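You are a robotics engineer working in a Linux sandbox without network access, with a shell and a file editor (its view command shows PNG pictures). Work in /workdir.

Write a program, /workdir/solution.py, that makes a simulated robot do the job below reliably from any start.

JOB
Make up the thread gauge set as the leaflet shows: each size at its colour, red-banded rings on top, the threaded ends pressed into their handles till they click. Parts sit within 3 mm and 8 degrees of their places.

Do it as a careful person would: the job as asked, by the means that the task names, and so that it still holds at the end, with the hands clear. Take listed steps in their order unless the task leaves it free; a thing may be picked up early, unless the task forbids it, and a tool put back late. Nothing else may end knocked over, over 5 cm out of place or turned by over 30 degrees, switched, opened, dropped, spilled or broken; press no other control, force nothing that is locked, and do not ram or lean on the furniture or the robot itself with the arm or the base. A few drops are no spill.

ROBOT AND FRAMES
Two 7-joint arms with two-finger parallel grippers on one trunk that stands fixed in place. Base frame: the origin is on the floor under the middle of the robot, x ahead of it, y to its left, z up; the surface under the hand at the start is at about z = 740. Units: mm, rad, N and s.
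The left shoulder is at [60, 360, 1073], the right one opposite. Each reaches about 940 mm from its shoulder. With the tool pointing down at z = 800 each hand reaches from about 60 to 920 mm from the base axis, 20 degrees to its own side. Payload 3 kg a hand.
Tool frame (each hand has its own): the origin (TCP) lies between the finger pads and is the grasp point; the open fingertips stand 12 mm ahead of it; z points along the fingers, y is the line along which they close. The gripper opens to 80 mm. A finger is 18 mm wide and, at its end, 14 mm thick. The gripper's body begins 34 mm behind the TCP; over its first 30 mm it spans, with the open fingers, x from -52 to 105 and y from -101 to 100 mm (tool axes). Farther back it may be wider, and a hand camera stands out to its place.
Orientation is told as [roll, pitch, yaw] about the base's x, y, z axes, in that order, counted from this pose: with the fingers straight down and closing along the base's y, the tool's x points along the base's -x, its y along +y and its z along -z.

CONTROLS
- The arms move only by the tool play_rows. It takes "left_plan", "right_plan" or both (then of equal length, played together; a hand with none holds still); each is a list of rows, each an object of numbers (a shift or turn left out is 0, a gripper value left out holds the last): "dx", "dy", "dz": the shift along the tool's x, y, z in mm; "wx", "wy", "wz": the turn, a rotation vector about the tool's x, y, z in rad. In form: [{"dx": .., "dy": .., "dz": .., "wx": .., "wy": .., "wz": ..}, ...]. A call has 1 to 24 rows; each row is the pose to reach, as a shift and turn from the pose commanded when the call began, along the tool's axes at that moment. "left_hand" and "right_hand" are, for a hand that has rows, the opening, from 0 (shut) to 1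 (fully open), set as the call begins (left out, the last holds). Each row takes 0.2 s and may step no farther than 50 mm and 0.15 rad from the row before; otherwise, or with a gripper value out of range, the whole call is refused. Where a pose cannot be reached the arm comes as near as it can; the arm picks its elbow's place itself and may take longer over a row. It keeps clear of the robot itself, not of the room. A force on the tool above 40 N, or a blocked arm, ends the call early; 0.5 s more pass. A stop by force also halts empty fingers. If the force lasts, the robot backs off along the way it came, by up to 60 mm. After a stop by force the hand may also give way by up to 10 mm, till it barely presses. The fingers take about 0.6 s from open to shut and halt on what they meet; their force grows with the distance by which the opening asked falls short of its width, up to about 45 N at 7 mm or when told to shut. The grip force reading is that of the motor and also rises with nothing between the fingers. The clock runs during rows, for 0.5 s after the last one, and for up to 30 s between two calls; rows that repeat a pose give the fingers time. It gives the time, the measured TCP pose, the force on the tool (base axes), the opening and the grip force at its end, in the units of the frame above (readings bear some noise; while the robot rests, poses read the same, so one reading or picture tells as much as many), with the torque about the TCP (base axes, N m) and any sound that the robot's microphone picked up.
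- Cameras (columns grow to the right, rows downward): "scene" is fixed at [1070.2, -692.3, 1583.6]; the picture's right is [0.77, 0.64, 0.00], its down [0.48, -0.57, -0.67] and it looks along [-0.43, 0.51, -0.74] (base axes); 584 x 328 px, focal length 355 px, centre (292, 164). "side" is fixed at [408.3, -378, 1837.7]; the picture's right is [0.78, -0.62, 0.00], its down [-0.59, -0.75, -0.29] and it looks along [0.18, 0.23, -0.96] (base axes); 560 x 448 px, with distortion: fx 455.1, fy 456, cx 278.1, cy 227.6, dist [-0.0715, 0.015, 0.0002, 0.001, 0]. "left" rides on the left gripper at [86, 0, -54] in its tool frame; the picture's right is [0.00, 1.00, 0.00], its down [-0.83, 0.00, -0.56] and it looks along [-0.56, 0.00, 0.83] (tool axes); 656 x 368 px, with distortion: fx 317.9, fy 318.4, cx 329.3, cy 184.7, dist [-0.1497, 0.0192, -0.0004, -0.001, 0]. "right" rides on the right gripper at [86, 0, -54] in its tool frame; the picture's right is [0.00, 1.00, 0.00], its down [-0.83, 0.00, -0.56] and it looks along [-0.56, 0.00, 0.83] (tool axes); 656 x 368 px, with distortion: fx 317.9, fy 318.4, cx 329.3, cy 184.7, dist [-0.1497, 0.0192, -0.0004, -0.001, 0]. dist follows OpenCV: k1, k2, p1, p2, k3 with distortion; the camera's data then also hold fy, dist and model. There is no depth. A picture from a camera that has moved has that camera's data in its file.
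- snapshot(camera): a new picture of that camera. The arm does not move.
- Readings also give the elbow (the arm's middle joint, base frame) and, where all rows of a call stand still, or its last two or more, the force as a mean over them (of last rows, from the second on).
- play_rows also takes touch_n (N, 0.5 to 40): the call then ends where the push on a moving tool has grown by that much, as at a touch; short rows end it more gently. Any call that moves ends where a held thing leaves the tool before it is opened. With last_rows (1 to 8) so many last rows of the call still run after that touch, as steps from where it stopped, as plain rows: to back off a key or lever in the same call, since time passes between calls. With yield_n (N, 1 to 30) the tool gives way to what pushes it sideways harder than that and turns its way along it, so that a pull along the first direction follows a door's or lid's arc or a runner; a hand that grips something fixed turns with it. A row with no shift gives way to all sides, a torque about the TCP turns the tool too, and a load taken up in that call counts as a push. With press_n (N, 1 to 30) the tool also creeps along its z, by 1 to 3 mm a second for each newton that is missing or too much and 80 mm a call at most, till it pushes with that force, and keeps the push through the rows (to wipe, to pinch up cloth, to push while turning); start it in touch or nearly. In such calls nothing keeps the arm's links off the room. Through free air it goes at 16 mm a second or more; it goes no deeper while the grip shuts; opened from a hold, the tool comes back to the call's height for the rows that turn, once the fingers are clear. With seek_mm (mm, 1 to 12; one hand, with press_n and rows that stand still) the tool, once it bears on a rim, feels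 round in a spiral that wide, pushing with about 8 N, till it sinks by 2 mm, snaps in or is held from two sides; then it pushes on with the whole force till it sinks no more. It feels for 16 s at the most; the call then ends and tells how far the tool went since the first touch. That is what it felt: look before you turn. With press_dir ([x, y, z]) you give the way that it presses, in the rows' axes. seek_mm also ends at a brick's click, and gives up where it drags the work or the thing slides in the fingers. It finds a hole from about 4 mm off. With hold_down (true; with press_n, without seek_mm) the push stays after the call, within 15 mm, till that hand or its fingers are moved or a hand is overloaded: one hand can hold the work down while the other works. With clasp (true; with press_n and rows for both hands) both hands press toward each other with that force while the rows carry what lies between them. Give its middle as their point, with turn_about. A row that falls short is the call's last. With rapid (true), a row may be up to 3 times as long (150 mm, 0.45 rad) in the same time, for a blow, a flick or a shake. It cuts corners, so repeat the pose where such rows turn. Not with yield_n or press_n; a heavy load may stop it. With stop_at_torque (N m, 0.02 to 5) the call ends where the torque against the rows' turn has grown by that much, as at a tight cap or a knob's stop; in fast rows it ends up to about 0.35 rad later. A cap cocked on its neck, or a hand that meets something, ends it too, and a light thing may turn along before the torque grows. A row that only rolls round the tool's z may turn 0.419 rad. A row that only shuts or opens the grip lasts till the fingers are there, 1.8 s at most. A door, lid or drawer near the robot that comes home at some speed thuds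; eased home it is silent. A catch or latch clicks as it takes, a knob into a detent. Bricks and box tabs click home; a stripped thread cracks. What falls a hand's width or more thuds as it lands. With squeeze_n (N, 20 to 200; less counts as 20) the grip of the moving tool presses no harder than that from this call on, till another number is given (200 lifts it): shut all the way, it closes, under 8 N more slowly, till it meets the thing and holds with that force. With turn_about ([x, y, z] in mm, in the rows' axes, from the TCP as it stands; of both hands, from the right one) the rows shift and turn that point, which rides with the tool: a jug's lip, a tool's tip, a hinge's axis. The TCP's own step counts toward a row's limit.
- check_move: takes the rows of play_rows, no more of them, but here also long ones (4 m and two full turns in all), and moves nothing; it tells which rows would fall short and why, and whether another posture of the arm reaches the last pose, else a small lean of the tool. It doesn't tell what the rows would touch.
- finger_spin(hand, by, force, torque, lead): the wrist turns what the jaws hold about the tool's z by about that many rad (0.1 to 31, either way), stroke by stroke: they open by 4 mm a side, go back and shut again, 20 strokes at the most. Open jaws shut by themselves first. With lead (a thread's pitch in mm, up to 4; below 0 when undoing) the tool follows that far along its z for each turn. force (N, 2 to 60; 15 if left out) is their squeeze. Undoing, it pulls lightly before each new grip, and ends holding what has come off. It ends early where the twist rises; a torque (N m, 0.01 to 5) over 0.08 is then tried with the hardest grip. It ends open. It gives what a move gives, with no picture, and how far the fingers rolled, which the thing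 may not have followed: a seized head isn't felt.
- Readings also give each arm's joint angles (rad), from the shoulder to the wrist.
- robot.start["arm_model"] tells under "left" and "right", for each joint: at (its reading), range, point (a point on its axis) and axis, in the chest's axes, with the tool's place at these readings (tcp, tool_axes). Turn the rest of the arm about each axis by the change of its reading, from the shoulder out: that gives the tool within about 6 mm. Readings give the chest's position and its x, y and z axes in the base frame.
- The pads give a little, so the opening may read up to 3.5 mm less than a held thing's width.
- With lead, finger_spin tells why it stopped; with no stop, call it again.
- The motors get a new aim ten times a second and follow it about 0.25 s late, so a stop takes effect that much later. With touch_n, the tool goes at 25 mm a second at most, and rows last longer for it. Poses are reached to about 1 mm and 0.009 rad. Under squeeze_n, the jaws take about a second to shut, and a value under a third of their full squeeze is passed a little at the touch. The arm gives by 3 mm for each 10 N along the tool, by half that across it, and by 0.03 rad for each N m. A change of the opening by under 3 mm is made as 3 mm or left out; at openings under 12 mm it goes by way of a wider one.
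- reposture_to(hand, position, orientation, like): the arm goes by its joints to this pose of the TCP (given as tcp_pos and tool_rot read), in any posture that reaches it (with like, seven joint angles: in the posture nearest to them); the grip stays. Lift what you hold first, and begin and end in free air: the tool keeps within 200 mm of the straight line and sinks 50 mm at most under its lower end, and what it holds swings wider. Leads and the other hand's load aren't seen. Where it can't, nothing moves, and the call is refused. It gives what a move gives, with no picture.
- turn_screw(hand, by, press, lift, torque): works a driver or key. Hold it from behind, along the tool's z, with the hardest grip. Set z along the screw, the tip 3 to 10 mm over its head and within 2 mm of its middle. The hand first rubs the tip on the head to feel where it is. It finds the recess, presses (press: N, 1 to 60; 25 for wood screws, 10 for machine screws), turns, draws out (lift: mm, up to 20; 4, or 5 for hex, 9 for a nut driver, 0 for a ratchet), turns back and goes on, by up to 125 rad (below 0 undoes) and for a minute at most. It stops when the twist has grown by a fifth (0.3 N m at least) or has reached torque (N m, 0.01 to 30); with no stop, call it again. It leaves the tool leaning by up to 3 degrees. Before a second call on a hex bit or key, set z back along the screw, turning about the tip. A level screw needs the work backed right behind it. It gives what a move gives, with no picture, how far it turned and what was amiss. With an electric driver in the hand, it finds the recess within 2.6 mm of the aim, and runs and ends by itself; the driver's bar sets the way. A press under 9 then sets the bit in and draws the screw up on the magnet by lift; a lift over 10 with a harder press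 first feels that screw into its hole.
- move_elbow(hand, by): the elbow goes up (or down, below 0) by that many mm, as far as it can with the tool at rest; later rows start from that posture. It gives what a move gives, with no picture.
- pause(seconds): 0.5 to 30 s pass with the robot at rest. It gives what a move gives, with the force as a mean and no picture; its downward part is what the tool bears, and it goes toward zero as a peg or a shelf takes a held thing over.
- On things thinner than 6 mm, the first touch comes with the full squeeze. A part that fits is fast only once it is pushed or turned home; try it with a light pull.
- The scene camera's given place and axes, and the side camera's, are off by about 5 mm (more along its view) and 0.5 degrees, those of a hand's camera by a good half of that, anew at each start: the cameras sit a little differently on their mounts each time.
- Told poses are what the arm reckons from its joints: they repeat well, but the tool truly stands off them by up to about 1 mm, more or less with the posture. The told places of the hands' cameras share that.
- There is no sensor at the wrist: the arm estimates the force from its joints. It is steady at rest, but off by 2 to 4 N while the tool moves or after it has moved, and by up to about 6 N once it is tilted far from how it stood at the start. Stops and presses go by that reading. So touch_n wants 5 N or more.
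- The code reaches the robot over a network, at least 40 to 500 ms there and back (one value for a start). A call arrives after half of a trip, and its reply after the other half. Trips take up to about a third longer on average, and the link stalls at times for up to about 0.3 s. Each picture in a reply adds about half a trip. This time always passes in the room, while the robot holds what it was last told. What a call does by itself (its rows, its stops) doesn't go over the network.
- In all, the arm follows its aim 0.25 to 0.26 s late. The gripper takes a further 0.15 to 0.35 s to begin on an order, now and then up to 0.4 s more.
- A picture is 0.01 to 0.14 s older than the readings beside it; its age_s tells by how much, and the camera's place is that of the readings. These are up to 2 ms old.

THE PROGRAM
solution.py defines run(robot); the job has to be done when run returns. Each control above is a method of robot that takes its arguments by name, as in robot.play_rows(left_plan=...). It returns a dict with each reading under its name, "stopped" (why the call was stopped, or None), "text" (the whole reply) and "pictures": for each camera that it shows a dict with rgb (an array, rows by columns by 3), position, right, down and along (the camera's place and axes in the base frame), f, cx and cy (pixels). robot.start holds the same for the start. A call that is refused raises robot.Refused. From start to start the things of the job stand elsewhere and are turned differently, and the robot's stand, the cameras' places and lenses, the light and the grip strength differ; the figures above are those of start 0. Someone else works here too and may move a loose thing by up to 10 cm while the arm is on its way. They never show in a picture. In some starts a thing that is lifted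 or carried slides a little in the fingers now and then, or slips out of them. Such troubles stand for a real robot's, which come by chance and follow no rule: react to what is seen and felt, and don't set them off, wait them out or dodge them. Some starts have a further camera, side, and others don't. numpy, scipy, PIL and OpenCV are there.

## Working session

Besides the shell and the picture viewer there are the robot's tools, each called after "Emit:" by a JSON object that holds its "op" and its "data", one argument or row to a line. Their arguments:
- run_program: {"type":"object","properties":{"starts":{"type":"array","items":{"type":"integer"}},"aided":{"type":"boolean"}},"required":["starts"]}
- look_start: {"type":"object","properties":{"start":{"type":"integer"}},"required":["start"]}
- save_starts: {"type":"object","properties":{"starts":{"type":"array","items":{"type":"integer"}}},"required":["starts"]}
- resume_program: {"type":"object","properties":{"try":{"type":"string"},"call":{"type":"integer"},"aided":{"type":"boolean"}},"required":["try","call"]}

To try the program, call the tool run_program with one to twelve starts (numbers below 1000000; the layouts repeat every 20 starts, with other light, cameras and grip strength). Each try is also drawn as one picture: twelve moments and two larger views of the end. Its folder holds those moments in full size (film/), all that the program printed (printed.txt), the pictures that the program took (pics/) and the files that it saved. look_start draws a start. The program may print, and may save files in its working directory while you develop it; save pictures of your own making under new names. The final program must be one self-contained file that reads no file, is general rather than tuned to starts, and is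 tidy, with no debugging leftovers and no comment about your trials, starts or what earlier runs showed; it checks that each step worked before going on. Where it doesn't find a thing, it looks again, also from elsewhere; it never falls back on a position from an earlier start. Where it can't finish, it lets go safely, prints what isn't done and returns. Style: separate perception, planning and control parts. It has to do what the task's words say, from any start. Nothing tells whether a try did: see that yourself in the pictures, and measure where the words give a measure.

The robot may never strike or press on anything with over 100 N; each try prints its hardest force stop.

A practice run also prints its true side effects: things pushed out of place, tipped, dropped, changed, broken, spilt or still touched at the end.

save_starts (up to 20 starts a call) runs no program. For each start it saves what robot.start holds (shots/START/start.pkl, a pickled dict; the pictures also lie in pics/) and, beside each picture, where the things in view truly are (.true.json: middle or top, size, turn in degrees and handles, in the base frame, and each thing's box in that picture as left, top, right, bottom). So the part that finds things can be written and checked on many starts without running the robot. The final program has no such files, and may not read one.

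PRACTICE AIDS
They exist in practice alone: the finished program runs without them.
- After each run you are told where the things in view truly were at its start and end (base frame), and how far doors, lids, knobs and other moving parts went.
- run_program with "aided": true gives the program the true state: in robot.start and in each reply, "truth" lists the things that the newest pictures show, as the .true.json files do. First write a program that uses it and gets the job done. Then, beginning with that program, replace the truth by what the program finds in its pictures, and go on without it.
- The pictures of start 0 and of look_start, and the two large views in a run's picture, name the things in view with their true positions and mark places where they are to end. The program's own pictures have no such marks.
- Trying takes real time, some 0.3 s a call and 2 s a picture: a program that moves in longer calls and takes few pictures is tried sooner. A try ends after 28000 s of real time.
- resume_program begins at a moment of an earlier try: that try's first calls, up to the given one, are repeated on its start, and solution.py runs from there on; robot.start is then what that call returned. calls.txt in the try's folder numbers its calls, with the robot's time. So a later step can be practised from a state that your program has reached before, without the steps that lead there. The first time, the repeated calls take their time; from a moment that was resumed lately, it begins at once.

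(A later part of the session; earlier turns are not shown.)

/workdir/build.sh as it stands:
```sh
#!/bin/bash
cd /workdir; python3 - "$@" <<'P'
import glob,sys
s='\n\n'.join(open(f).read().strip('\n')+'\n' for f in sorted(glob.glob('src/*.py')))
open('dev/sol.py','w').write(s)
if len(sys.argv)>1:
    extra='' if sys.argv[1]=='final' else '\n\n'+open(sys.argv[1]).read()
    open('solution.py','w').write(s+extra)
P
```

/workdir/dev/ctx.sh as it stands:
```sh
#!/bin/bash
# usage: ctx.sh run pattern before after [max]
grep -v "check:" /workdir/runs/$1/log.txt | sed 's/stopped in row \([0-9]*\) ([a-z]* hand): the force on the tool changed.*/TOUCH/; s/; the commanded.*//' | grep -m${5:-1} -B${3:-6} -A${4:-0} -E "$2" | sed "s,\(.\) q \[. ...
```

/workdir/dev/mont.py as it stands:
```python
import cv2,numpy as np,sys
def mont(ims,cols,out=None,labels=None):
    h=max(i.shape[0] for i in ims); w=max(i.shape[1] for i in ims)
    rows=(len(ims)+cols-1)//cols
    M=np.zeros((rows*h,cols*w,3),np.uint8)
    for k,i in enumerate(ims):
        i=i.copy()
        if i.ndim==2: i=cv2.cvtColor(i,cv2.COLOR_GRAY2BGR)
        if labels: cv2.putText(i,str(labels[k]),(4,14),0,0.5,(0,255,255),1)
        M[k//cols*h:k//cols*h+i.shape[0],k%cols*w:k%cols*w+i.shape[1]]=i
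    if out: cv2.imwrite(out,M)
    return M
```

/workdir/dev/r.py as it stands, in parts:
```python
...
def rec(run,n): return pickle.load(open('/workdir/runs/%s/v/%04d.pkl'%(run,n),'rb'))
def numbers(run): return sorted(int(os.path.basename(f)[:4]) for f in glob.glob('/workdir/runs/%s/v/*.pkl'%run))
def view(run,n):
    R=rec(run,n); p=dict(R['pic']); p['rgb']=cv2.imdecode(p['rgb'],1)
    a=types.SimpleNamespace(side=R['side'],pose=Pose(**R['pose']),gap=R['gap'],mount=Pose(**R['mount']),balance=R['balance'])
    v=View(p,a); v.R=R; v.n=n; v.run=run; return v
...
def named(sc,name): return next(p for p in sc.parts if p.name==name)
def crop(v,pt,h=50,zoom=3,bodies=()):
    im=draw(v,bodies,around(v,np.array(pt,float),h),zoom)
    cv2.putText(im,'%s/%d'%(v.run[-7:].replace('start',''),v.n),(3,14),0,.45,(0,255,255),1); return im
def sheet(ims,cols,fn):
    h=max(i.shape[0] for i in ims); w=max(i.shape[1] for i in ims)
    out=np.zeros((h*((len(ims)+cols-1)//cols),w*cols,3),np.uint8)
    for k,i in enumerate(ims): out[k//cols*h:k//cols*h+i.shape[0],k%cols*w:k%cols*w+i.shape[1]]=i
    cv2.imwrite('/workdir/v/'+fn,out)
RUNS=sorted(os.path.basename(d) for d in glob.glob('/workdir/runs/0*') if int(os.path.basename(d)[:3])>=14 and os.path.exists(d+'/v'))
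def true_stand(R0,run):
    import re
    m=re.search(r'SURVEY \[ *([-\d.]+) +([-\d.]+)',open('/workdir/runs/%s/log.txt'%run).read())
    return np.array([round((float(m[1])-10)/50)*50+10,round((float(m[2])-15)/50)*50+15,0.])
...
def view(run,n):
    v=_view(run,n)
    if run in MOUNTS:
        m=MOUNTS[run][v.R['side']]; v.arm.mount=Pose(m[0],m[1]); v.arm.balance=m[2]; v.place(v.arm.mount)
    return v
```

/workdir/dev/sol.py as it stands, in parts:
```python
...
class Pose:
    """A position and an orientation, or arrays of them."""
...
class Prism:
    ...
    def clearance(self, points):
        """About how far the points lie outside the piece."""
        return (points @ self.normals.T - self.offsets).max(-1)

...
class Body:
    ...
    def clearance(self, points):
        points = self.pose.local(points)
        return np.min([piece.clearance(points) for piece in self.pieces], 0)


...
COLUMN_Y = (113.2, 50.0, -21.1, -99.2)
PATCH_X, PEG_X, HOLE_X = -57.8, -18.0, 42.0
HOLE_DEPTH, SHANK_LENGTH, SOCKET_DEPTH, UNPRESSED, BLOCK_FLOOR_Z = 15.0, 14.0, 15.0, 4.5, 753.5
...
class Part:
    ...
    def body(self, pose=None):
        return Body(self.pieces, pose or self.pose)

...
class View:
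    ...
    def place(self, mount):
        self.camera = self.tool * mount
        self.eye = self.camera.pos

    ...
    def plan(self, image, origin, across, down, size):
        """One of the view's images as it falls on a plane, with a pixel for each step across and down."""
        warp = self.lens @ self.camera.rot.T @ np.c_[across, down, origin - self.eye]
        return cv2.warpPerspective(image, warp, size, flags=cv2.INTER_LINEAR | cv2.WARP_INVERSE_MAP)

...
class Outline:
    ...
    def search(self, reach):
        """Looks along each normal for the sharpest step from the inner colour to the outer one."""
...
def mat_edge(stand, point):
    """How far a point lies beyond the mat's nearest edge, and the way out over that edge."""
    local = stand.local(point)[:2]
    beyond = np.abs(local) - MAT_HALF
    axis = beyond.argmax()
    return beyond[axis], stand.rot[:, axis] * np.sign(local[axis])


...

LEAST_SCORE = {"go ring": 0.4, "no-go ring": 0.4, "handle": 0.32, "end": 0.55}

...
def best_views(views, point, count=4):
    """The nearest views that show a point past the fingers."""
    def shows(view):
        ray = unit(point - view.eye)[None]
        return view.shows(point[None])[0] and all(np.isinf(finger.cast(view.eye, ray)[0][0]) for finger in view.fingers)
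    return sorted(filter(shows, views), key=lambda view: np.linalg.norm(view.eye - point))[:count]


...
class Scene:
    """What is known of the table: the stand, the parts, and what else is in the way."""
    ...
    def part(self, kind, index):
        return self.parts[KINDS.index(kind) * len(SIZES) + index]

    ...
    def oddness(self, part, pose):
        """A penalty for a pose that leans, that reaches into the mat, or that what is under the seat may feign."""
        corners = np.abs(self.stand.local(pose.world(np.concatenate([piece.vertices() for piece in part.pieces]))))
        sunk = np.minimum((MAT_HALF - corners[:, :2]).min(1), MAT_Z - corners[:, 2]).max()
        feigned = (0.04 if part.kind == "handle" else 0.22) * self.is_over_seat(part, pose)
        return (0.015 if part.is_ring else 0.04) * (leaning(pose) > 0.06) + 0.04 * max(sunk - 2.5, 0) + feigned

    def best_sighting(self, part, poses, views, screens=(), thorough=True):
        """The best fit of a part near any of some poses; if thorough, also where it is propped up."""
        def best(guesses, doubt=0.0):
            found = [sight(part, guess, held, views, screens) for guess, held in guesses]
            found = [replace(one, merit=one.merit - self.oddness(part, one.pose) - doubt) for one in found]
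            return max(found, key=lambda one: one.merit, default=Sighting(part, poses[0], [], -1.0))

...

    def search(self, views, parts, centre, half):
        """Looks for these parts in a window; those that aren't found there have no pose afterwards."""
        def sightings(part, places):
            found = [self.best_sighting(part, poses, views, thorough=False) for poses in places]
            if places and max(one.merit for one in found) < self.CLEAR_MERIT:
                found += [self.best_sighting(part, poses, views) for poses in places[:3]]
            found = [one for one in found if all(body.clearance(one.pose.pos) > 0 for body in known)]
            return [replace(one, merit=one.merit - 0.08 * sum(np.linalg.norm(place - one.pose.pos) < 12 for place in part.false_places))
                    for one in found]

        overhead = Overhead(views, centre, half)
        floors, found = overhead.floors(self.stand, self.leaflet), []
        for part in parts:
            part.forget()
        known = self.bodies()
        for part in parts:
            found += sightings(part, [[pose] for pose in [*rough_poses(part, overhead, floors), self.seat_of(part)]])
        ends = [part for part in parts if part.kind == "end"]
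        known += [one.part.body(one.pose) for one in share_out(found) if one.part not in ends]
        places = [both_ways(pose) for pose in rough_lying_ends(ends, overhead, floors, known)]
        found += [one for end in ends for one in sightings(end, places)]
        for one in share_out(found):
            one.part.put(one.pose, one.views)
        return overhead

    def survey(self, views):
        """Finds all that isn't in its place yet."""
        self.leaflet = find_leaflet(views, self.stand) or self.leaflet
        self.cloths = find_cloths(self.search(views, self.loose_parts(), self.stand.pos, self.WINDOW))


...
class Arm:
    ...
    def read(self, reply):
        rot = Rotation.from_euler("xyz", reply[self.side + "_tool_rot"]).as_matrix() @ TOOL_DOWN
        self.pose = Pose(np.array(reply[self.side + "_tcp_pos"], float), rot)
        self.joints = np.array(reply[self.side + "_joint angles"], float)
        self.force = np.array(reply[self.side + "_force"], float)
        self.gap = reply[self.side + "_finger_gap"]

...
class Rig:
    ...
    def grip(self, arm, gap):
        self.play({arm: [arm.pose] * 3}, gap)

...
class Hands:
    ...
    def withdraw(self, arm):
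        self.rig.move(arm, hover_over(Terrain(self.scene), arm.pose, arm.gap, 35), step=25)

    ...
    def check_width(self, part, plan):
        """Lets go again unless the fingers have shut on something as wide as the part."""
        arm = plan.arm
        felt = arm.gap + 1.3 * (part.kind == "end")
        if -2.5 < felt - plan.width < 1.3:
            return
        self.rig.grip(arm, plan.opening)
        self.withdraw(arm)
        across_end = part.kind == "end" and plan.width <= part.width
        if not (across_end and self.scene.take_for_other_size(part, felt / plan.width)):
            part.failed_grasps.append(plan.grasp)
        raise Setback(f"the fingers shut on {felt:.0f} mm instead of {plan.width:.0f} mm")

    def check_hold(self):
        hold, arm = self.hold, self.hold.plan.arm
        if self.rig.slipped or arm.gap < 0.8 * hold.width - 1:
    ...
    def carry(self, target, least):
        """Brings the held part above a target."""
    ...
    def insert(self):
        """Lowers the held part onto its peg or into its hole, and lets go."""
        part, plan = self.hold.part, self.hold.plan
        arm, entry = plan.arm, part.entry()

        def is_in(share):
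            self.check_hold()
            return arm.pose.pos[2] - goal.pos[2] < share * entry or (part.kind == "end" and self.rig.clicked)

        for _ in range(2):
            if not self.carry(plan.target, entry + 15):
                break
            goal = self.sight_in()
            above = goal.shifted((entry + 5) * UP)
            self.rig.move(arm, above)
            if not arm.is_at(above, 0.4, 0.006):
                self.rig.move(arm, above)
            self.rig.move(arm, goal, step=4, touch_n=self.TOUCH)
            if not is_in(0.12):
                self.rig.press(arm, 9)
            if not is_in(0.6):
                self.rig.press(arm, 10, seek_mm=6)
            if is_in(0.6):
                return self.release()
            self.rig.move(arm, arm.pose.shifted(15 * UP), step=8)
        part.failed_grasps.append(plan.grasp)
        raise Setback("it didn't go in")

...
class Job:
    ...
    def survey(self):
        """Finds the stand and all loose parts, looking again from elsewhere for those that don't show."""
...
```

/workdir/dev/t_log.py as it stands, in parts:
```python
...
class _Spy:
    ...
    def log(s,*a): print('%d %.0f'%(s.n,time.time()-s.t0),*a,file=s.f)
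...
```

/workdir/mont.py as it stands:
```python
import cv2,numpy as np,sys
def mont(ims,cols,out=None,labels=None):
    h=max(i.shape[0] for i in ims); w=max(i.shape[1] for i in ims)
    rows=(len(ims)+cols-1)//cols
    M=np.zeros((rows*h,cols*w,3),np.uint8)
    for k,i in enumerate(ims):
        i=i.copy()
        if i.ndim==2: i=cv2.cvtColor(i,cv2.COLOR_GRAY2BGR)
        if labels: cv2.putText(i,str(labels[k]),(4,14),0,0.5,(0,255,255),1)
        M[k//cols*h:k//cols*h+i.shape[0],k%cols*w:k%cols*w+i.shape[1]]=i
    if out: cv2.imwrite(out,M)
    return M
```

```bash
cd /workdir; for r in runs/018_*; do echo "#### $r"; grep -E "SURVEY|SETBACK|SEEK|MAKE ROOM|END|Traceback|seek_mm|review .* False|limit at 40|thud|left the|touch_n': 34" $r/log.txt | cut -c1-170; done; grep -h "sight_in" runs/018_start8/log.txt | sed 's/ .*stand \[/[/; s/ q .*//' | tr '\n' ' '; echo; dev/ctx.sh 018_start3 "limit at 40" 8 4
```

```text
#### runs/018_start13
21 107 SURVEY [609.6 -85.1   0.1] [('M12 end', 'err [ -382.9 -1054.4   -12. ] t90/90')]
211 705     play l {'press_n': 10, 'seek_mm': 6} [651.4 -34.2 828.1] F [-0.7 -1.1  0. ] g 20.9 stopped in row 5 (left hand): it sank and bears again, or is held from two 
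263 883   SETBACK the fingers shut on 46 mm instead of 45 mm
268 895   SEEK M24 end err [-0.8 -0.7  0. ] t90/90
391 1348   review M12 end False [-0.54] err [ -382.9 -1054.4   -12. ] t90/91 seat  
397 1356   SEEK M12 end None
418 1384 SURVEY [609.8 -85.3   0.2] []
467 1538 END 863.5 MB 407 cpu 117
#### runs/018_start21
21 110 SURVEY [509.6  15.   -0.2] []
38 185     play l {'press_n': 10, 'seek_mm': 6} [492.1 127.8 792.8] F [-1.7 -2.  -0.6] g 37.1 stopped in row 5 (left hand): it sank and bears again, or is held from two s
241 727   SETBACK the fingers shut on 22 mm instead of 21 mm
247 742   SEEK M16 handle err [ 1.9 -0.   0.3] t2/0
438 1380 END 802.6 MB 429 cpu 102
#### runs/018_start24
21 128 SURVEY [509.4 -85.5  -0.3] []
173 575     play l {'press_n': 10, 'seek_mm': 6} [491.3  28.3 805.6] F [-1.6  0.3  2.6] g 37.0 stopped in row 5 (left hand): it sank and bears again, or is held from two 
317 1078   review M20 end False [-0.45] err [ 53.3 -24.4   0. ] t90/90 seat  
319 1082   review M20 end False [-0.52] err [ 53.3 -24.4   0. ] t90/90 seat  
323 1091   SEEK M20 end err [-0.6  0.2  0. ] t90/90
437 1469 END 825.0 MB 397 cpu 103
#### runs/018_start3
21 124 SURVEY [559.3  14.5  -0.2] []
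39 201     play l {'press_n': 10, 'seek_mm': 6} [541.9 127.3 794. ] F [0.4 0.  1.1] g 37.4 stopped in row 5 (left hand): it sank and bears again, or is held from two side
72 281     play r {} [ 498.6 -206.5  765. ] F [-0.6  0.  -0.3] g 52.5 stopped in row 1 (right hand): the force on the tool passed its limit at 40 N (the readings are from
99 435     play r {'press_n': 10, 'seek_mm': 6} [541.4 -83.1 791.2] F [ 0.3 -0.6  0.2] g 57.0 stopped in row 5 (right hand): it sank and bears again, or is held from two 
427 1515 END 830.6 MB 408 cpu 101
#### runs/018_start5
21 104 SURVEY [509.8  14.8  -0.2] []
164 519   review M12 no-go ring False [-0.38] err [56.4 28.1  0.9] t0/0 seat  
167 528   review M12 no-go ring False [-0.4] err [56.4 28.1  0.9] t0/0 seat  
171 538   SEEK M12 no-go ring err [ 0.1 -0.2 -0. ] t0/0
425 1394 END 815.5 MB 425 cpu 97
#### runs/018_start8
21 120 SURVEY [ 559.6 -135.2   -0.4] []
38 225     play l {'press_n': 10, 'seek_mm': 6} [538.3 -21.  792.3] F [-0.1 -0.1 -0.5] g 37.1 stopped in row 5 (left hand): it sank and bears again, or is held from two s
143 502   review M16 no-go ring False [-0.33] err [11.5  0.3  4.6] t32/20 seat  
147 513   SEEK M16 no-go ring err [-0.4  0.2 -0.3] t22/20
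176 593     play l {} [539.5 -14.1 861. ] F [ 2.5  0.5 -0.3] g 0.0 stopped in row 7 (left hand): the held thing left the tool; the commanded pose is now the measured one 
177 594   SETBACK it slipped out of the fingers
181 605   SEEK M12 no-go ring err [-0.4  0.1  0. ] t1/0
294 974   review M24 end False [-0.49] err [ 6.9 10.5 -0. ] t90/90 seat  
298 984   SEEK M24 end err [ 0.6 -0.9  0. ] t90/90
376 1273     play l {} [544.6  80.2 831.7] F [0.6 0.8 0.4] g 0.0 stopped in row 8 (left hand): the held thing left the tool; the commanded pose is now the measured one  
377 1274   SETBACK it slipped out of the fingers
381 1282   SEEK M16 end err [-0.5 -0.8  0. ] t90/90
468 1598 END 870.5 MB 407 cpu 112
33[ 560.3 -135.6   -0.2] 55[ 558.4 -134.1   -0.3] 76[ 558.4 -134.7    0. ] 95[ 557.3 -134.6   -0.5] 113[ 558.5 -134.3   -0.4] 132[ 558.1 -135.4   -0.2] 158[ 558.5 -135.     0. ] 193[ 558.9 -133.9   -0.2] 212[ 558.6 -134.1   -0.1] 231[ 558.4 -134.    -0.1] 249[ 556.9 -135.2   -0.1] 272[ 557.3 -135.2   -0.1] 310[ 559.5 -134.    -0.2] 337[ 559.  -134.6   -0.1] 393[ 558.6 -135.2    0.4] 433[ 558.8 -134.9    0.6] 
55 236   sight_in shift [ 0.4  0.1 -0.6] rot [ 0.1 -0.6 -0. ] err [-0.4 -0.2  0.2] t1/0 goal [542.   64.3 791.2]
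58 244     l {'touch_n': 8.0} [541.8  64.3 791.3] F [ 1.  -0.9  0.4] g 44.4   
62 255   review M16 go ring True [0.38] err [-1.5 -0.4 -0.8] t1/0 seat [-0.1  0.4 -0.2] 
62 255 == M20 go ring clock 120.3
65 262   review M20 go ring True [0.57, 0.49] err [-0.6 -0.1  0.3] t1/0 seat  
66 264   plan M20 go ring right seat c0.7 b0 o8.5 w52.3 h5 az-30
69 273   review M20 go ring True [0.46, 0.45] err [-0.  -0.1 -0.3] t0/0 seat  
71 277     r {'touch_n': 8.0} [ 499.  -206.5  765. ] F [-0.9 -0.5  1.8] g 68.8   
72 281     r {} [ 498.6 -206.5  765. ] F [-0.6  0.  -0.3] g 52.5 the force on the tool passed its limit at 40 N (the readings are from after the  
73 285   picked gap 52.5
75 291   sight_in shift [ 0.8  0.  -1.4] rot [ 0.4 -1.3 -0. ] err [ 1.5 -0.9  0.7] t1/1 goal [542.4  -6.  789.6]
78 304     r {'touch_n': 8.0} [542.5  -5.5 791.1] F [ 1.1 -0.1 -0.6] g 52.5 TOUCH
83 331   review M20 go ring True [0.37] err [ 0.6  0.3 -1. ] t1/0 seat [-0.1  0.5 -0.7] 
```

```bash
cd /workdir && cat > dev/e33.py <<'E'
import re,glob,numpy as np,collections
np.set_printoptions(precision=1,suppress=True,linewidth=200)
vec=lambda s:np.array(s.split(),float)
W=collections.defaultdict(list)
for f in sorted(glob.glob('/workdir/runs/0*/log.txt')):
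    if int(f.split('/')[-2][:3])<15: continue
    L=open(f).read().split('\n'); name=''
    for i,l in enumerate(L):
        if m:=re.search(r'== (M\d+ [-a-z ]+) clock',l): name=m[1]
        if m:=re.search(r'plan .* w([\d.]+) h',l): w=float(m[1])
        if m:=re.search(r'picked gap ([\d.]+)',l):
            size=int(name[1:3]); k=name[4:]
            if k=='end': k+=' across' if w==size else ' stem' if w<size else ' long'
            if k=='handle': k+=' flats' if w==size+5 else ' stem' if w<size else ' long' if w>60 else ' other'
            W[k].append(float(m[1])-w)
        if m:=re.search(r'sight_in.* err \[(.*?)\].*goal \[(.*?)\]',l): err,goal=vec(m[1]),vec(m[2])
        if 'seek_mm' in l:
            g=lambda l:[vec(x) for x in re.findall(r'\[(.*?)\]',l)[:2]]
            (p0,f0),(p1,f1),(p2,f2)=g(L[i-2]),g(L[i-1]),g(l)
            print(f.split('/')[-2],name.ljust(14),'press',p1-goal,'F',f1[:2],'dF',(f1-f0)[:2],'final',p2-goal,'F',f2[:2])
for k,v in sorted(W.items()): print(k,len(v),np.percentile(v,[0,5,50,95,100]))
E
python3 dev/e33.py
```

```text
015_start0 M16 go ring    press [ 0.3  0.  23.1] F [-0.7  1.3] dF [-1.9  1.4] final [ 0.3 -0.4  0.1] F [ 2.9 -0.6]
015_start0 M24 go ring    press [ 0.3 -0.4 31.5] F [-7.  -3.6] dF [-6.  -1.8] final [-1.  -0.6  2.4] F [-0.5 -0.7]
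015_start0 M12 no-go ring press [-0.7 -0.6  6.2] F [-1.9  1.5] dF [-3.7  0.6] final [-1.5 -0.8  0. ] F [ 1.6 -0.7]
015_start0 M20 handle     press [-0.4  0.5 12.3] F [-4.8 -0.2] dF [-4.3  0. ] final [-1.7 -0.2  0.3] F [ 0.4 -0.5]
015_start1 M16 end        press [ 0.8 -0.6  8.5] F [-0.9 -2.3] dF [-0.6  0.8] final [-1.  -4.9  7.2] F [0.3 0.4]
015_start1 M16 end        press [ 0.9 -0.9  6.8] F [-1.2 -2. ] dF [-0.8  0.2] final [6.4 0.5 7. ] F [-1.9 -1.1]
015_start2 M16 go ring    press [ 0.3  0.2 22.5] F [-3.6 -0.3] dF [-3.4  2.4] final [-0.8  0.5 -0.3] F [ 0.4 -1.6]
015_start3 M12 no-go ring press [0.4 0.  5.2] F [-0.5  0.3] dF [-1.8  0.7] final [ 0.1 -0.1 -0.5] F [ 0.7 -1.3]
015_start4 M16 go ring    press [ 0.7  0.9 27.7] F [-2.3  5.7] dF [-2.   4.3] final [0.2 1.6 5. ] F [-0.9  0.2]
015_start4 M12 no-go ring press [-0.3  0.2  6.5] F [-6.   4.6] dF [-4.3  4.4] final [-0.3  0.9  0.4] F [-1.  -1.3]
015_start5 M24 no-go ring press [0.  0.5 9.8] F [0.  2.9] dF [1.  0.8] final [1.  1.3 6.5] F [-9.  -4.3]
015_start5 M16 no-go ring press [ 0.2 -0.2  8.9] F [-3.   0.5] dF [-2.6 -0.7] final [4.1 2.4 0.1] F [-1.2  1. ]
015_start5 M16 handle     press [ 0.7  0.6 16.7] F [-2.   2.8] dF [-1.5  1.5] final [-1.  -1.   3.2] F [0.6 0.1]
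016_start10 M24 end        press [0.3 0.3 9.8] F [-1.8 -0.4] dF [-1.6 -0.7] final [-1.8  2.5 -0.3] F [0.1 0.6]
016_start10 M20 end        press [ 0.5  1.  10.5] F [-0.9 -1.3] dF [-0.7 -0.3] final [-4.9 -2.8 10.4] F [ 0.1 -1.2]
016_start10 M20 end        press [ 0.3 -0.1 10.3] F [-1.5 -1. ] dF [-1.4 -0.5] final [ 2.1  6.  11.1] F [-1.1 -2.8]
016_start13 M12 handle     press [ 0.7 -0.2 13.7] F [-1.8  0.7] dF [-1.1  0.7] final [-1.5 -0.4 -1.4] F [-1.9 -1.2]
016_start8 M12 go ring    press [ 0.3 -1.4 24. ] F [-1.2  1.7] dF [-2.3  1.7] final [-3.6 -2.2  0.9] F [ 0.6 -0.6]
016_start8 M16 go ring    press [ 0.3  0.5 24.8] F [-3.   2.6] dF [-3.8  2.3] final [-0.9  1.   1.4] F [0.  1.1]
016_start8 M12 no-go ring press [0.3 0.2 8. ] F [-3.5  3.8] dF [-3.3  2.6] final [-2.2  0.8  0.6] F [ 1.  -0.2]
016_start8 M12 handle     press [ 0.6  1.1 10.7] F [-0.4  4.9] dF [-0.7  3. ] final [ 0.8  3.6 -2.1] F [ 1.4 -0.5]
016_start8 M20 handle     press [ 1.   0.7 13.2] F [-1. -2.] dF [-1.7 -0.7] final [ 3.7  3.1 -1.3] F [ 0.3 -2.5]
016_start8 M16 handle     press [-0.2 -0.1 12.3] F [-3.7  3.3] dF [-4.5  4. ] final [-0.9  0.9 -0.2] F [0.3 0.9]
016_start8 M16 end        press [ 0.2 -0.2 10.7] F [0.8 2.4] dF [-0.7  0.7] final [-4.1 -3.6 10.8] F [1.  2.7]
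016_start8 M16 end        press [ 0.  -0.1 10.5] F [0.2 3.3] dF [-0.9  0.9] final [-3.8  3.7 11.1] F [-0.2  1.7]
016_start8 M16 end        press [ 0.1 -0.2  7.5] F [1.2 1.1] dF [-0.1  0.4] final [-2.2  4.8  1. ] F [ 2.7 -0.2]
016_start9 M24 go ring    press [ 0.   1.  28.7] F [-4.9  2.2] dF [-4.4  1.3] final [-0.6  1.1  0.6] F [-0.1 -1.5]
017_start14 M16 no-go ring press [-0.4 -0.4  8.2] F [-6.4  4.3] dF [-3.8  2.6] final [-0.7 -0.2  0.8] F [-1.3 -1.6]
017_start16 M12 go ring    press [ 0.2  0.1 20.5] F [-3.   3.7] dF [-2.5  1.8] final [-0.8  0.   0.1] F [2.5 2.9]
017_start16 M12 handle     press [-0.3 -0.5 12.5] F [-6.3  1.5] dF [-6.2  1.1] final [ 3.9 -1.7 -0.2] F [-2.1 11.8]
017_start18 M12 go ring    press [ 0.3 -0.4 20.4] F [-3.4  2.5] dF [-3.3  2.7] final [-0.5  0.   0.2] F [ 0.4 -0.2]
018_start13 M16 handle     press [-0.7 -0.4 12.5] F [-5.5  1.5] dF [-3.7  1.7] final [-1.4  0.6  0.5] F [-0.7 -1.1]
018_start21 M12 go ring    press [-0.4  0.8 13.6] F [-7.8  3.8] dF [-6.4  3. ] final [-1.6  0.4  0.2] F [-1.7 -2. ]
018_start24 M12 no-go ring press [-0.5  0.4  6.3] F [-4.8  4.9] dF [-3.7  2.3] final [-0.8  0.8  0.1] F [-1.6  0.3]
018_start3 M12 go ring    press [-0.5  0.  20.9] F [-1.3 -2.1] dF [-1.8  0.7] final [-1.   0.3  0.5] F [0.4 0. ]
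018_start3 M24 go ring    press [ 0.2  0.  20.1] F [-0.8 -0.5] dF [-1.8  0. ] final [-2.1  0.6  0.6] F [ 0.3 -0.6]
018_start8 M12 go ring    press [ 0.2 -0.5 15.9] F [-1.8  1.5] dF [-2.2  0.5] final [-2.8  1.6  0.1] F [-0.1 -0.1]
end across 107 [-1.9 -1.8 -1.5 -0.7 -0.5]
end long 24 [-2.3 -2.1 -0.8 -0.1 -0.1]
end stem 9 [-1.3 -1.3 -1.2 -0.9 -0.9]
go ring 101 [-10.4  -0.5   0.1   0.5   0.7]
handle flats 85 [-0.1 -0.1  0.   0.2  3.3]
handle long 7 [-0.6 -0.6 -0.2 -0.1 -0.1]
handle other 24 [-1.2 -1.2 -0.4 -0.2 -0.2]
handle stem 1 [-0.3 -0.3 -0.3 -0.3 -0.3]
no-go ring 100 [-0.7 -0.5  0.   0.4  0.5]
```

```bash
cd /workdir && cat > dev/e34.py <<'E'
from r import *
import re,collections
np.set_printoptions(precision=2,suppress=True,linewidth=200)
vec=lambda s:np.array(s.split(),float)
W=collections.defaultdict(list)
for run in RUNS:
    if int(run[:3])<17 or run in('017_start18','018_start8'): continue
    L=open('/workdir/runs/%s/log.txt'%run).read().split('\n'); st=true_stand(None,run)
    for i,l in enumerate(L):
        if m:=re.search(r'plan (M\d+ [-a-z ]+) (left|right) .*az(-?\d+)',l): name,side,az=m[1],m[2],int(m[3])
        if m:=re.search(r'sight_in.* err \[(.*?)\].*goal \[(.*?)\] stand \[(.*?)\]',l):
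            err,goal,se=vec(m[1]),vec(m[2]),vec(m[3])-st
            nxt=[x for x in L[i+1:i+5] if 'touch_n' in x or 'press_n' in x]
            p=vec(re.findall(r'\[(.*?)\]',nxt[0])[0])-goal; F=vec(re.findall(r'\[(.*?)\]',nxt[-1])[1])
            k='ring' if 'ring' in name else name[4:]
            W[k,side].append(np.r_[err[:2],se[:2],(se-err)[:2],p[:2],'seek' in nxt[-1],'TOUCH' in nxt[0] or 'changed' in nxt[0]])
            if k=='ring': W['ring az',side,(az+405)//90%4*90].append(W[k,side][-1])
print('held err, stand err, offset, drift, seek, touch')
for k,v in sorted(W.items(),key=str): print(k,len(v),np.mean(v,0),'sd',np.std(v,0)[4:6])
E
cd dev && python3 e34.py
```

```text
held err, stand err, offset, drift, seek, touch
('end', 'left') 20 [-0.02 -0.08  0.42 -0.4   0.44 -0.32  0.19 -0.13  0.    0.15] sd [0.6  0.57]
('end', 'right') 20 [ 0.28 -0.03  0.38 -0.01  0.09  0.02  0.2   0.02  0.    0.4 ] sd [0.92 0.73]
('handle', 'left') 20 [ 0.09 -0.47  0.14 -0.41  0.05  0.06  0.13 -0.04  0.1   0.15] sd [0.6  0.53]
('handle', 'right') 20 [ 0.15  0.18  0.19 -0.25  0.05 -0.43  0.28  0.13  0.    0.15] sd [0.75 0.71]
('ring az', 'left', 0) 8 [ 0.02 -0.15  1.11  0.29  1.09  0.44 -0.23 -0.2   0.12  0.5 ] sd [0.51 0.28]
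('ring az', 'left', 180) 19 [-0.39 -0.4   0.44 -0.68  0.83 -0.28 -0.16  0.14  0.21  0.53] sd [0.43 0.46]
('ring az', 'left', 270) 4 [-0.05 -0.38  0.23 -0.25  0.28  0.13 -0.15  0.05  0.    0.5 ] sd [0.53 0.47]
('ring az', 'left', 90) 9 [ 0.06 -0.21  0.74 -0.16  0.69  0.06 -0.2  -0.02  0.    0.33] sd [0.53 0.31]
('ring az', 'right', 0) 8 [ 0.28 -0.12  0.77 -0.21  0.5  -0.09 -0.1   0.14  0.    0.5 ] sd [0.77 0.43]
('ring az', 'right', 180) 24 [-0.07  0.    0.66  0.14  0.74  0.14 -0.1  -0.02  0.    0.17] sd [0.52 0.39]
('ring az', 'right', 270) 6 [ 0.22  0.47  0.53 -0.2   0.32 -0.67  0.    0.08  0.17  0.33] sd [0.7  0.58]
('ring az', 'right', 90) 2 [ 0.3   0.15  0.55  0.35  0.25  0.2  -0.3   0.2   0.    0.  ] sd [0.45 0.6 ]
('ring', 'left') 40 [-0.17 -0.3   0.62 -0.33  0.8  -0.02 -0.18  0.03  0.12  0.47] sd [0.53 0.49]
('ring', 'right') 40 [ 0.06  0.05  0.66  0.03  0.6  -0.03 -0.09  0.04  0.03  0.25] sd [0.63 0.53]
```

```bash
cd /workdir && python3 - <<'E'
def sub(fn,a,b):
    s=open(fn).read(); assert s.count(a)==1,(fn,a,s.count(a)); open(fn,'w').write(s.replace(a,b))
sub('src/14_models.py','-57.8, -18.0, 42.0','-57.8, -18.6, 42.0')
sub('src/70_hands.py','''        for _ in range(2):
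            if not self.carry(plan.target, entry + 15):''','''        for spiral in (3, 6):
            if not self.carry(plan.target, entry + 15):''')
sub('src/70_hands.py','seek_mm=6','seek_mm=spiral')
sub('src/70_hands.py','''        felt = arm.gap + 1.3 * (part.kind == "end")
        if -2.5 < felt - plan.width < 1.3:
            return
        self.rig.grip(arm, plan.opening)
        self.withdraw(arm)
        across_end = part.kind == "end" and plan.width <= part.width
''','''        across_end = part.kind == "end" and plan.width <= part.width
        felt, play = (arm.gap + 1.3, 1.4) if across_end else (arm.gap, 3.2)
        if -play < felt - plan.width < 1.4:
            return
        self.rig.grip(arm, plan.opening)
        self.withdraw(arm)
''')
E
./build.sh; cat > dev/e35.py <<'E'
from r import *
run=sys.argv[1]; name=sys.argv[2]
N=numbers(run); V=[view(run,n) for n in N[:14]]; R=rec(run,N[14])
for v in V:
    W=[rec(run,n) for n in N[14:60]] if v is V[0] else W
    w=next(w for w in W if w['side']==v.R['side']); v.arm.mount=Pose(**w['mount']); v.arm.balance=w['balance']; v.place(v.arm.mount)
S=Scene(); S.stand=Pose(**R['stand']); t=R['truth'][name]; c=np.array(t['centre']); print(t)
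import sol
f=sol.rough_lying_ends
def g(*a):
    r=f(*a); print('rough',[tuple(p.pos.round().astype(int).tolist()) for p in r]); return r
sol.rough_lying_ends=g
h=sol.share_out
def k(found):
    r=h(found); print([(o.part.name,round(float(o.merit),2),tuple(o.pose.pos.round().astype(int).tolist())) for o in found if o.part.kind=='end' and o.merit>-.05]); return r
sol.share_out=k
S.survey(V); p=named(S,name); print(p.pose and p.pose.pos)
ims=[crop(v,c,50,4) for v in best_views(V,c,4)]
if p.pose: ims+=[crop(v,p.pose.pos,50,4) for v in best_views(V,p.pose.pos,2)]
sheet(ims,3,'a.png')
E
cd dev && python3 e35.py 018_start13 "M12 end"
```

```text
{'name': 'twelve millimetre go end', 'centre': [675.0, 311.0, 758.0], 'size': [12.0, 12.0, 39.0], 'yaw': -123.0, 'tilt': 90, 'foot_top_z': [751.0, 764.0]}
[ 292.05 -743.37  746.  ]
```

```bash
cd /workdir/dev && head -8 d.py; sed -i 's/^import sol$/G=Scene.survey.__globals__/; s/f=sol.rough_lying_ends/f=G["rough_lying_ends"]/; s/sol.rough_lying_ends=g/G["rough_lying_ends"]=g/; s/h=sol.share_out/h=G["share_out"]/; s/sol.share_out=k/G["share_out"]=k/' e35.py; python3 e35.py 018_start13 "M12 end"
```

```text
import sys,pickle; sys.path.insert(0,'/workdir/dev')
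import numpy as np, cv2
from mont import mont
def load(s): return pickle.load(open('/workdir/data/s%d.pkl'%s,'rb'))
import types
exec(open('/workdir/dev/sol.py').read())
np.set_printoptions(precision=2,suppress=True,linewidth=200)
def views_of(D,mounts=None):
{'name': 'twelve millimetre go end', 'centre': [675.0, 311.0, 758.0], 'size': [12.0, 12.0, 39.0], 'yaw': -123.0, 'tilt': 90, 'foot_top_z': [751.0, 764.0]}
[]
rough [(534, 282, 760), (571, -420, 762), (625, -455, 762), (674, 311, 758), (292, -744, 746), (296, -735, 746), (782, -711, 746), (492, -151, 760)]
[('M12 end', 0.17, (535, 282, 758)), ('M12 end', -0.02, (625, -455, 758)), ('M12 end', 0.26, (674, 311, 758)), ('M12 end', 0.27, (292, -743, 746)), ('M12 end', 0.14, (297, -736, 746)), ('M16 end', 0.44, (534, 282, 760)), ('M16 end', 0.14, (626, -455, 760)), ('M16 end', 0.1, (291, -741, 748)), ('M16 end', 0.0, (295, -733, 748)), ('M20 end', 0.17, (533, 282, 762)), ('M20 end', 0.21, (571, -421, 762)), ('M20 end', 0.38, (625, -455, 762)), ('M24 end', 0.02, (536, 283, 764)), ('M24 end', 0.43, (570, -422, 764)), ('M24 end', 0.14, (626, -456, 764))]
[ 292.05 -743.37  746.  ]
```

View /workdir/v/a.png

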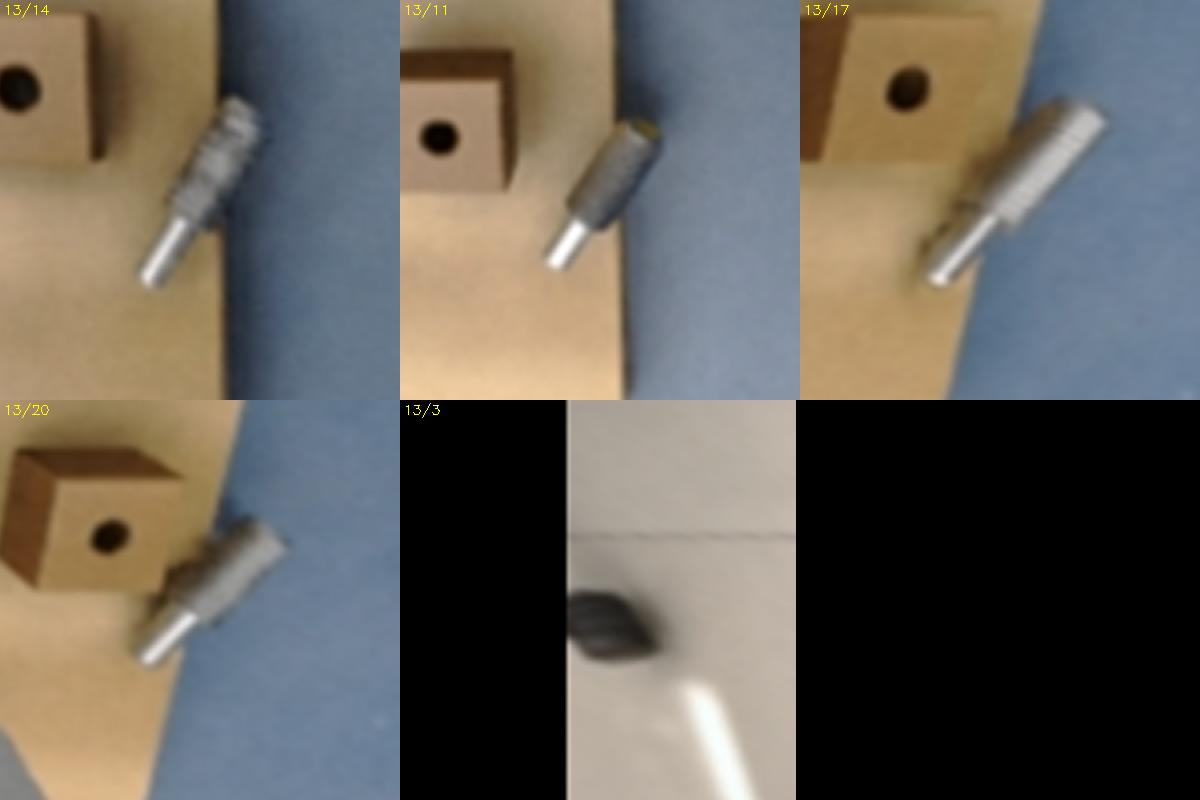

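```bash
cd /workdir && python3 - <<'E'
def sub(fn,a,b):
    s=open(fn).read(); assert s.count(a)==1,(fn,a,s.count(a)); open(fn,'w').write(s.replace(a,b))
sub('src/28_scene.py','''            found = [one for one in found if all(body.clearance(one.pose.pos) > 0 for body in known)]
            return [replace(one, merit=one.merit - 0.08 * sum(np.linalg.norm(place - one.pose.pos) < 12 for place in part.false_places))
                    for one in found]
''','''            found = [one for one in found if all(body.clearance(one.pose.pos) > 0 for body in known)]
            return [replace(one, merit=one.merit - self.doubt(one)) for one in found]
''')
sub('src/28_scene.py','''    def search(self, views, parts, centre, half):
''','''    def doubt(self, sighting):
        """A penalty for a sighting in a single view, far from the mat, or where a closer look has shown nothing."""
        place = sighting.pose.pos
        refuted = sum(np.linalg.norm(other - place) < 12 for other in sighting.part.false_places)
        return 0.06 * (len(sighting.views) < 2) + max(mat_edge(self.stand, place)[0] - 80, 0) / 1500 + 0.08 * refuted

    def search(self, views, parts, centre, half):
''')
sub('src/28_scene.py','''        def best(guesses, doubt=0.0):''','''        def best(guesses, handicap=0.0):''')
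sub('src/28_scene.py','''self.oddness(part, one.pose) - doubt)''','''self.oddness(part, one.pose) - handicap)''')
sub('src/26_search.py','''LEAST_SCORE = {''','''# The scores, of edges for rings and handles and of likeness for ends, below which a fit counts as chance.
LEAST_SCORE = {''')
E
./build.sh dev/t_log.py; cd dev; python3 e35.py 018_start13 "M12 end" | tail -1; cd ..; cat > dev/unused.py <<'E'
import ast,re,sys
s=open('/workdir/dev/sol.py').read(); t=ast.parse(s)
names=set()
for n in ast.walk(t):
    if isinstance(n,(ast.FunctionDef,ast.ClassDef)): names.add(n.name)
    if isinstance(n,ast.Name) and isinstance(n.ctx,ast.Store): names.add(n.id)
    if isinstance(n,ast.Attribute) and isinstance(n.ctx,ast.Store): names.add(n.attr)
    if isinstance(n,ast.alias): names.add(n.asname or n.name)
    if isinstance(n,ast.arg): names.add(n.arg)
print([n for n in names if len(re.findall(r'\b%s\b'%re.escape(n),s))<2])
import builtins
print('undefined',{n.id for n in ast.walk(t) if isinstance(n,ast.Name)}-names-set(dir(builtins))-{h.name for h in ast.walk(t) if isinstance(h,ast.ExceptHandler)})
print('long',[i+1 for i,l in enumerate(s.split('\n')) if len(l)>140])
E
python3 dev/unused.py
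```

```text
[674.23 310.79 758.  ]
['__add__', '__mul__']
undefined set()
long [795, 1405, 1613, 1726]
```

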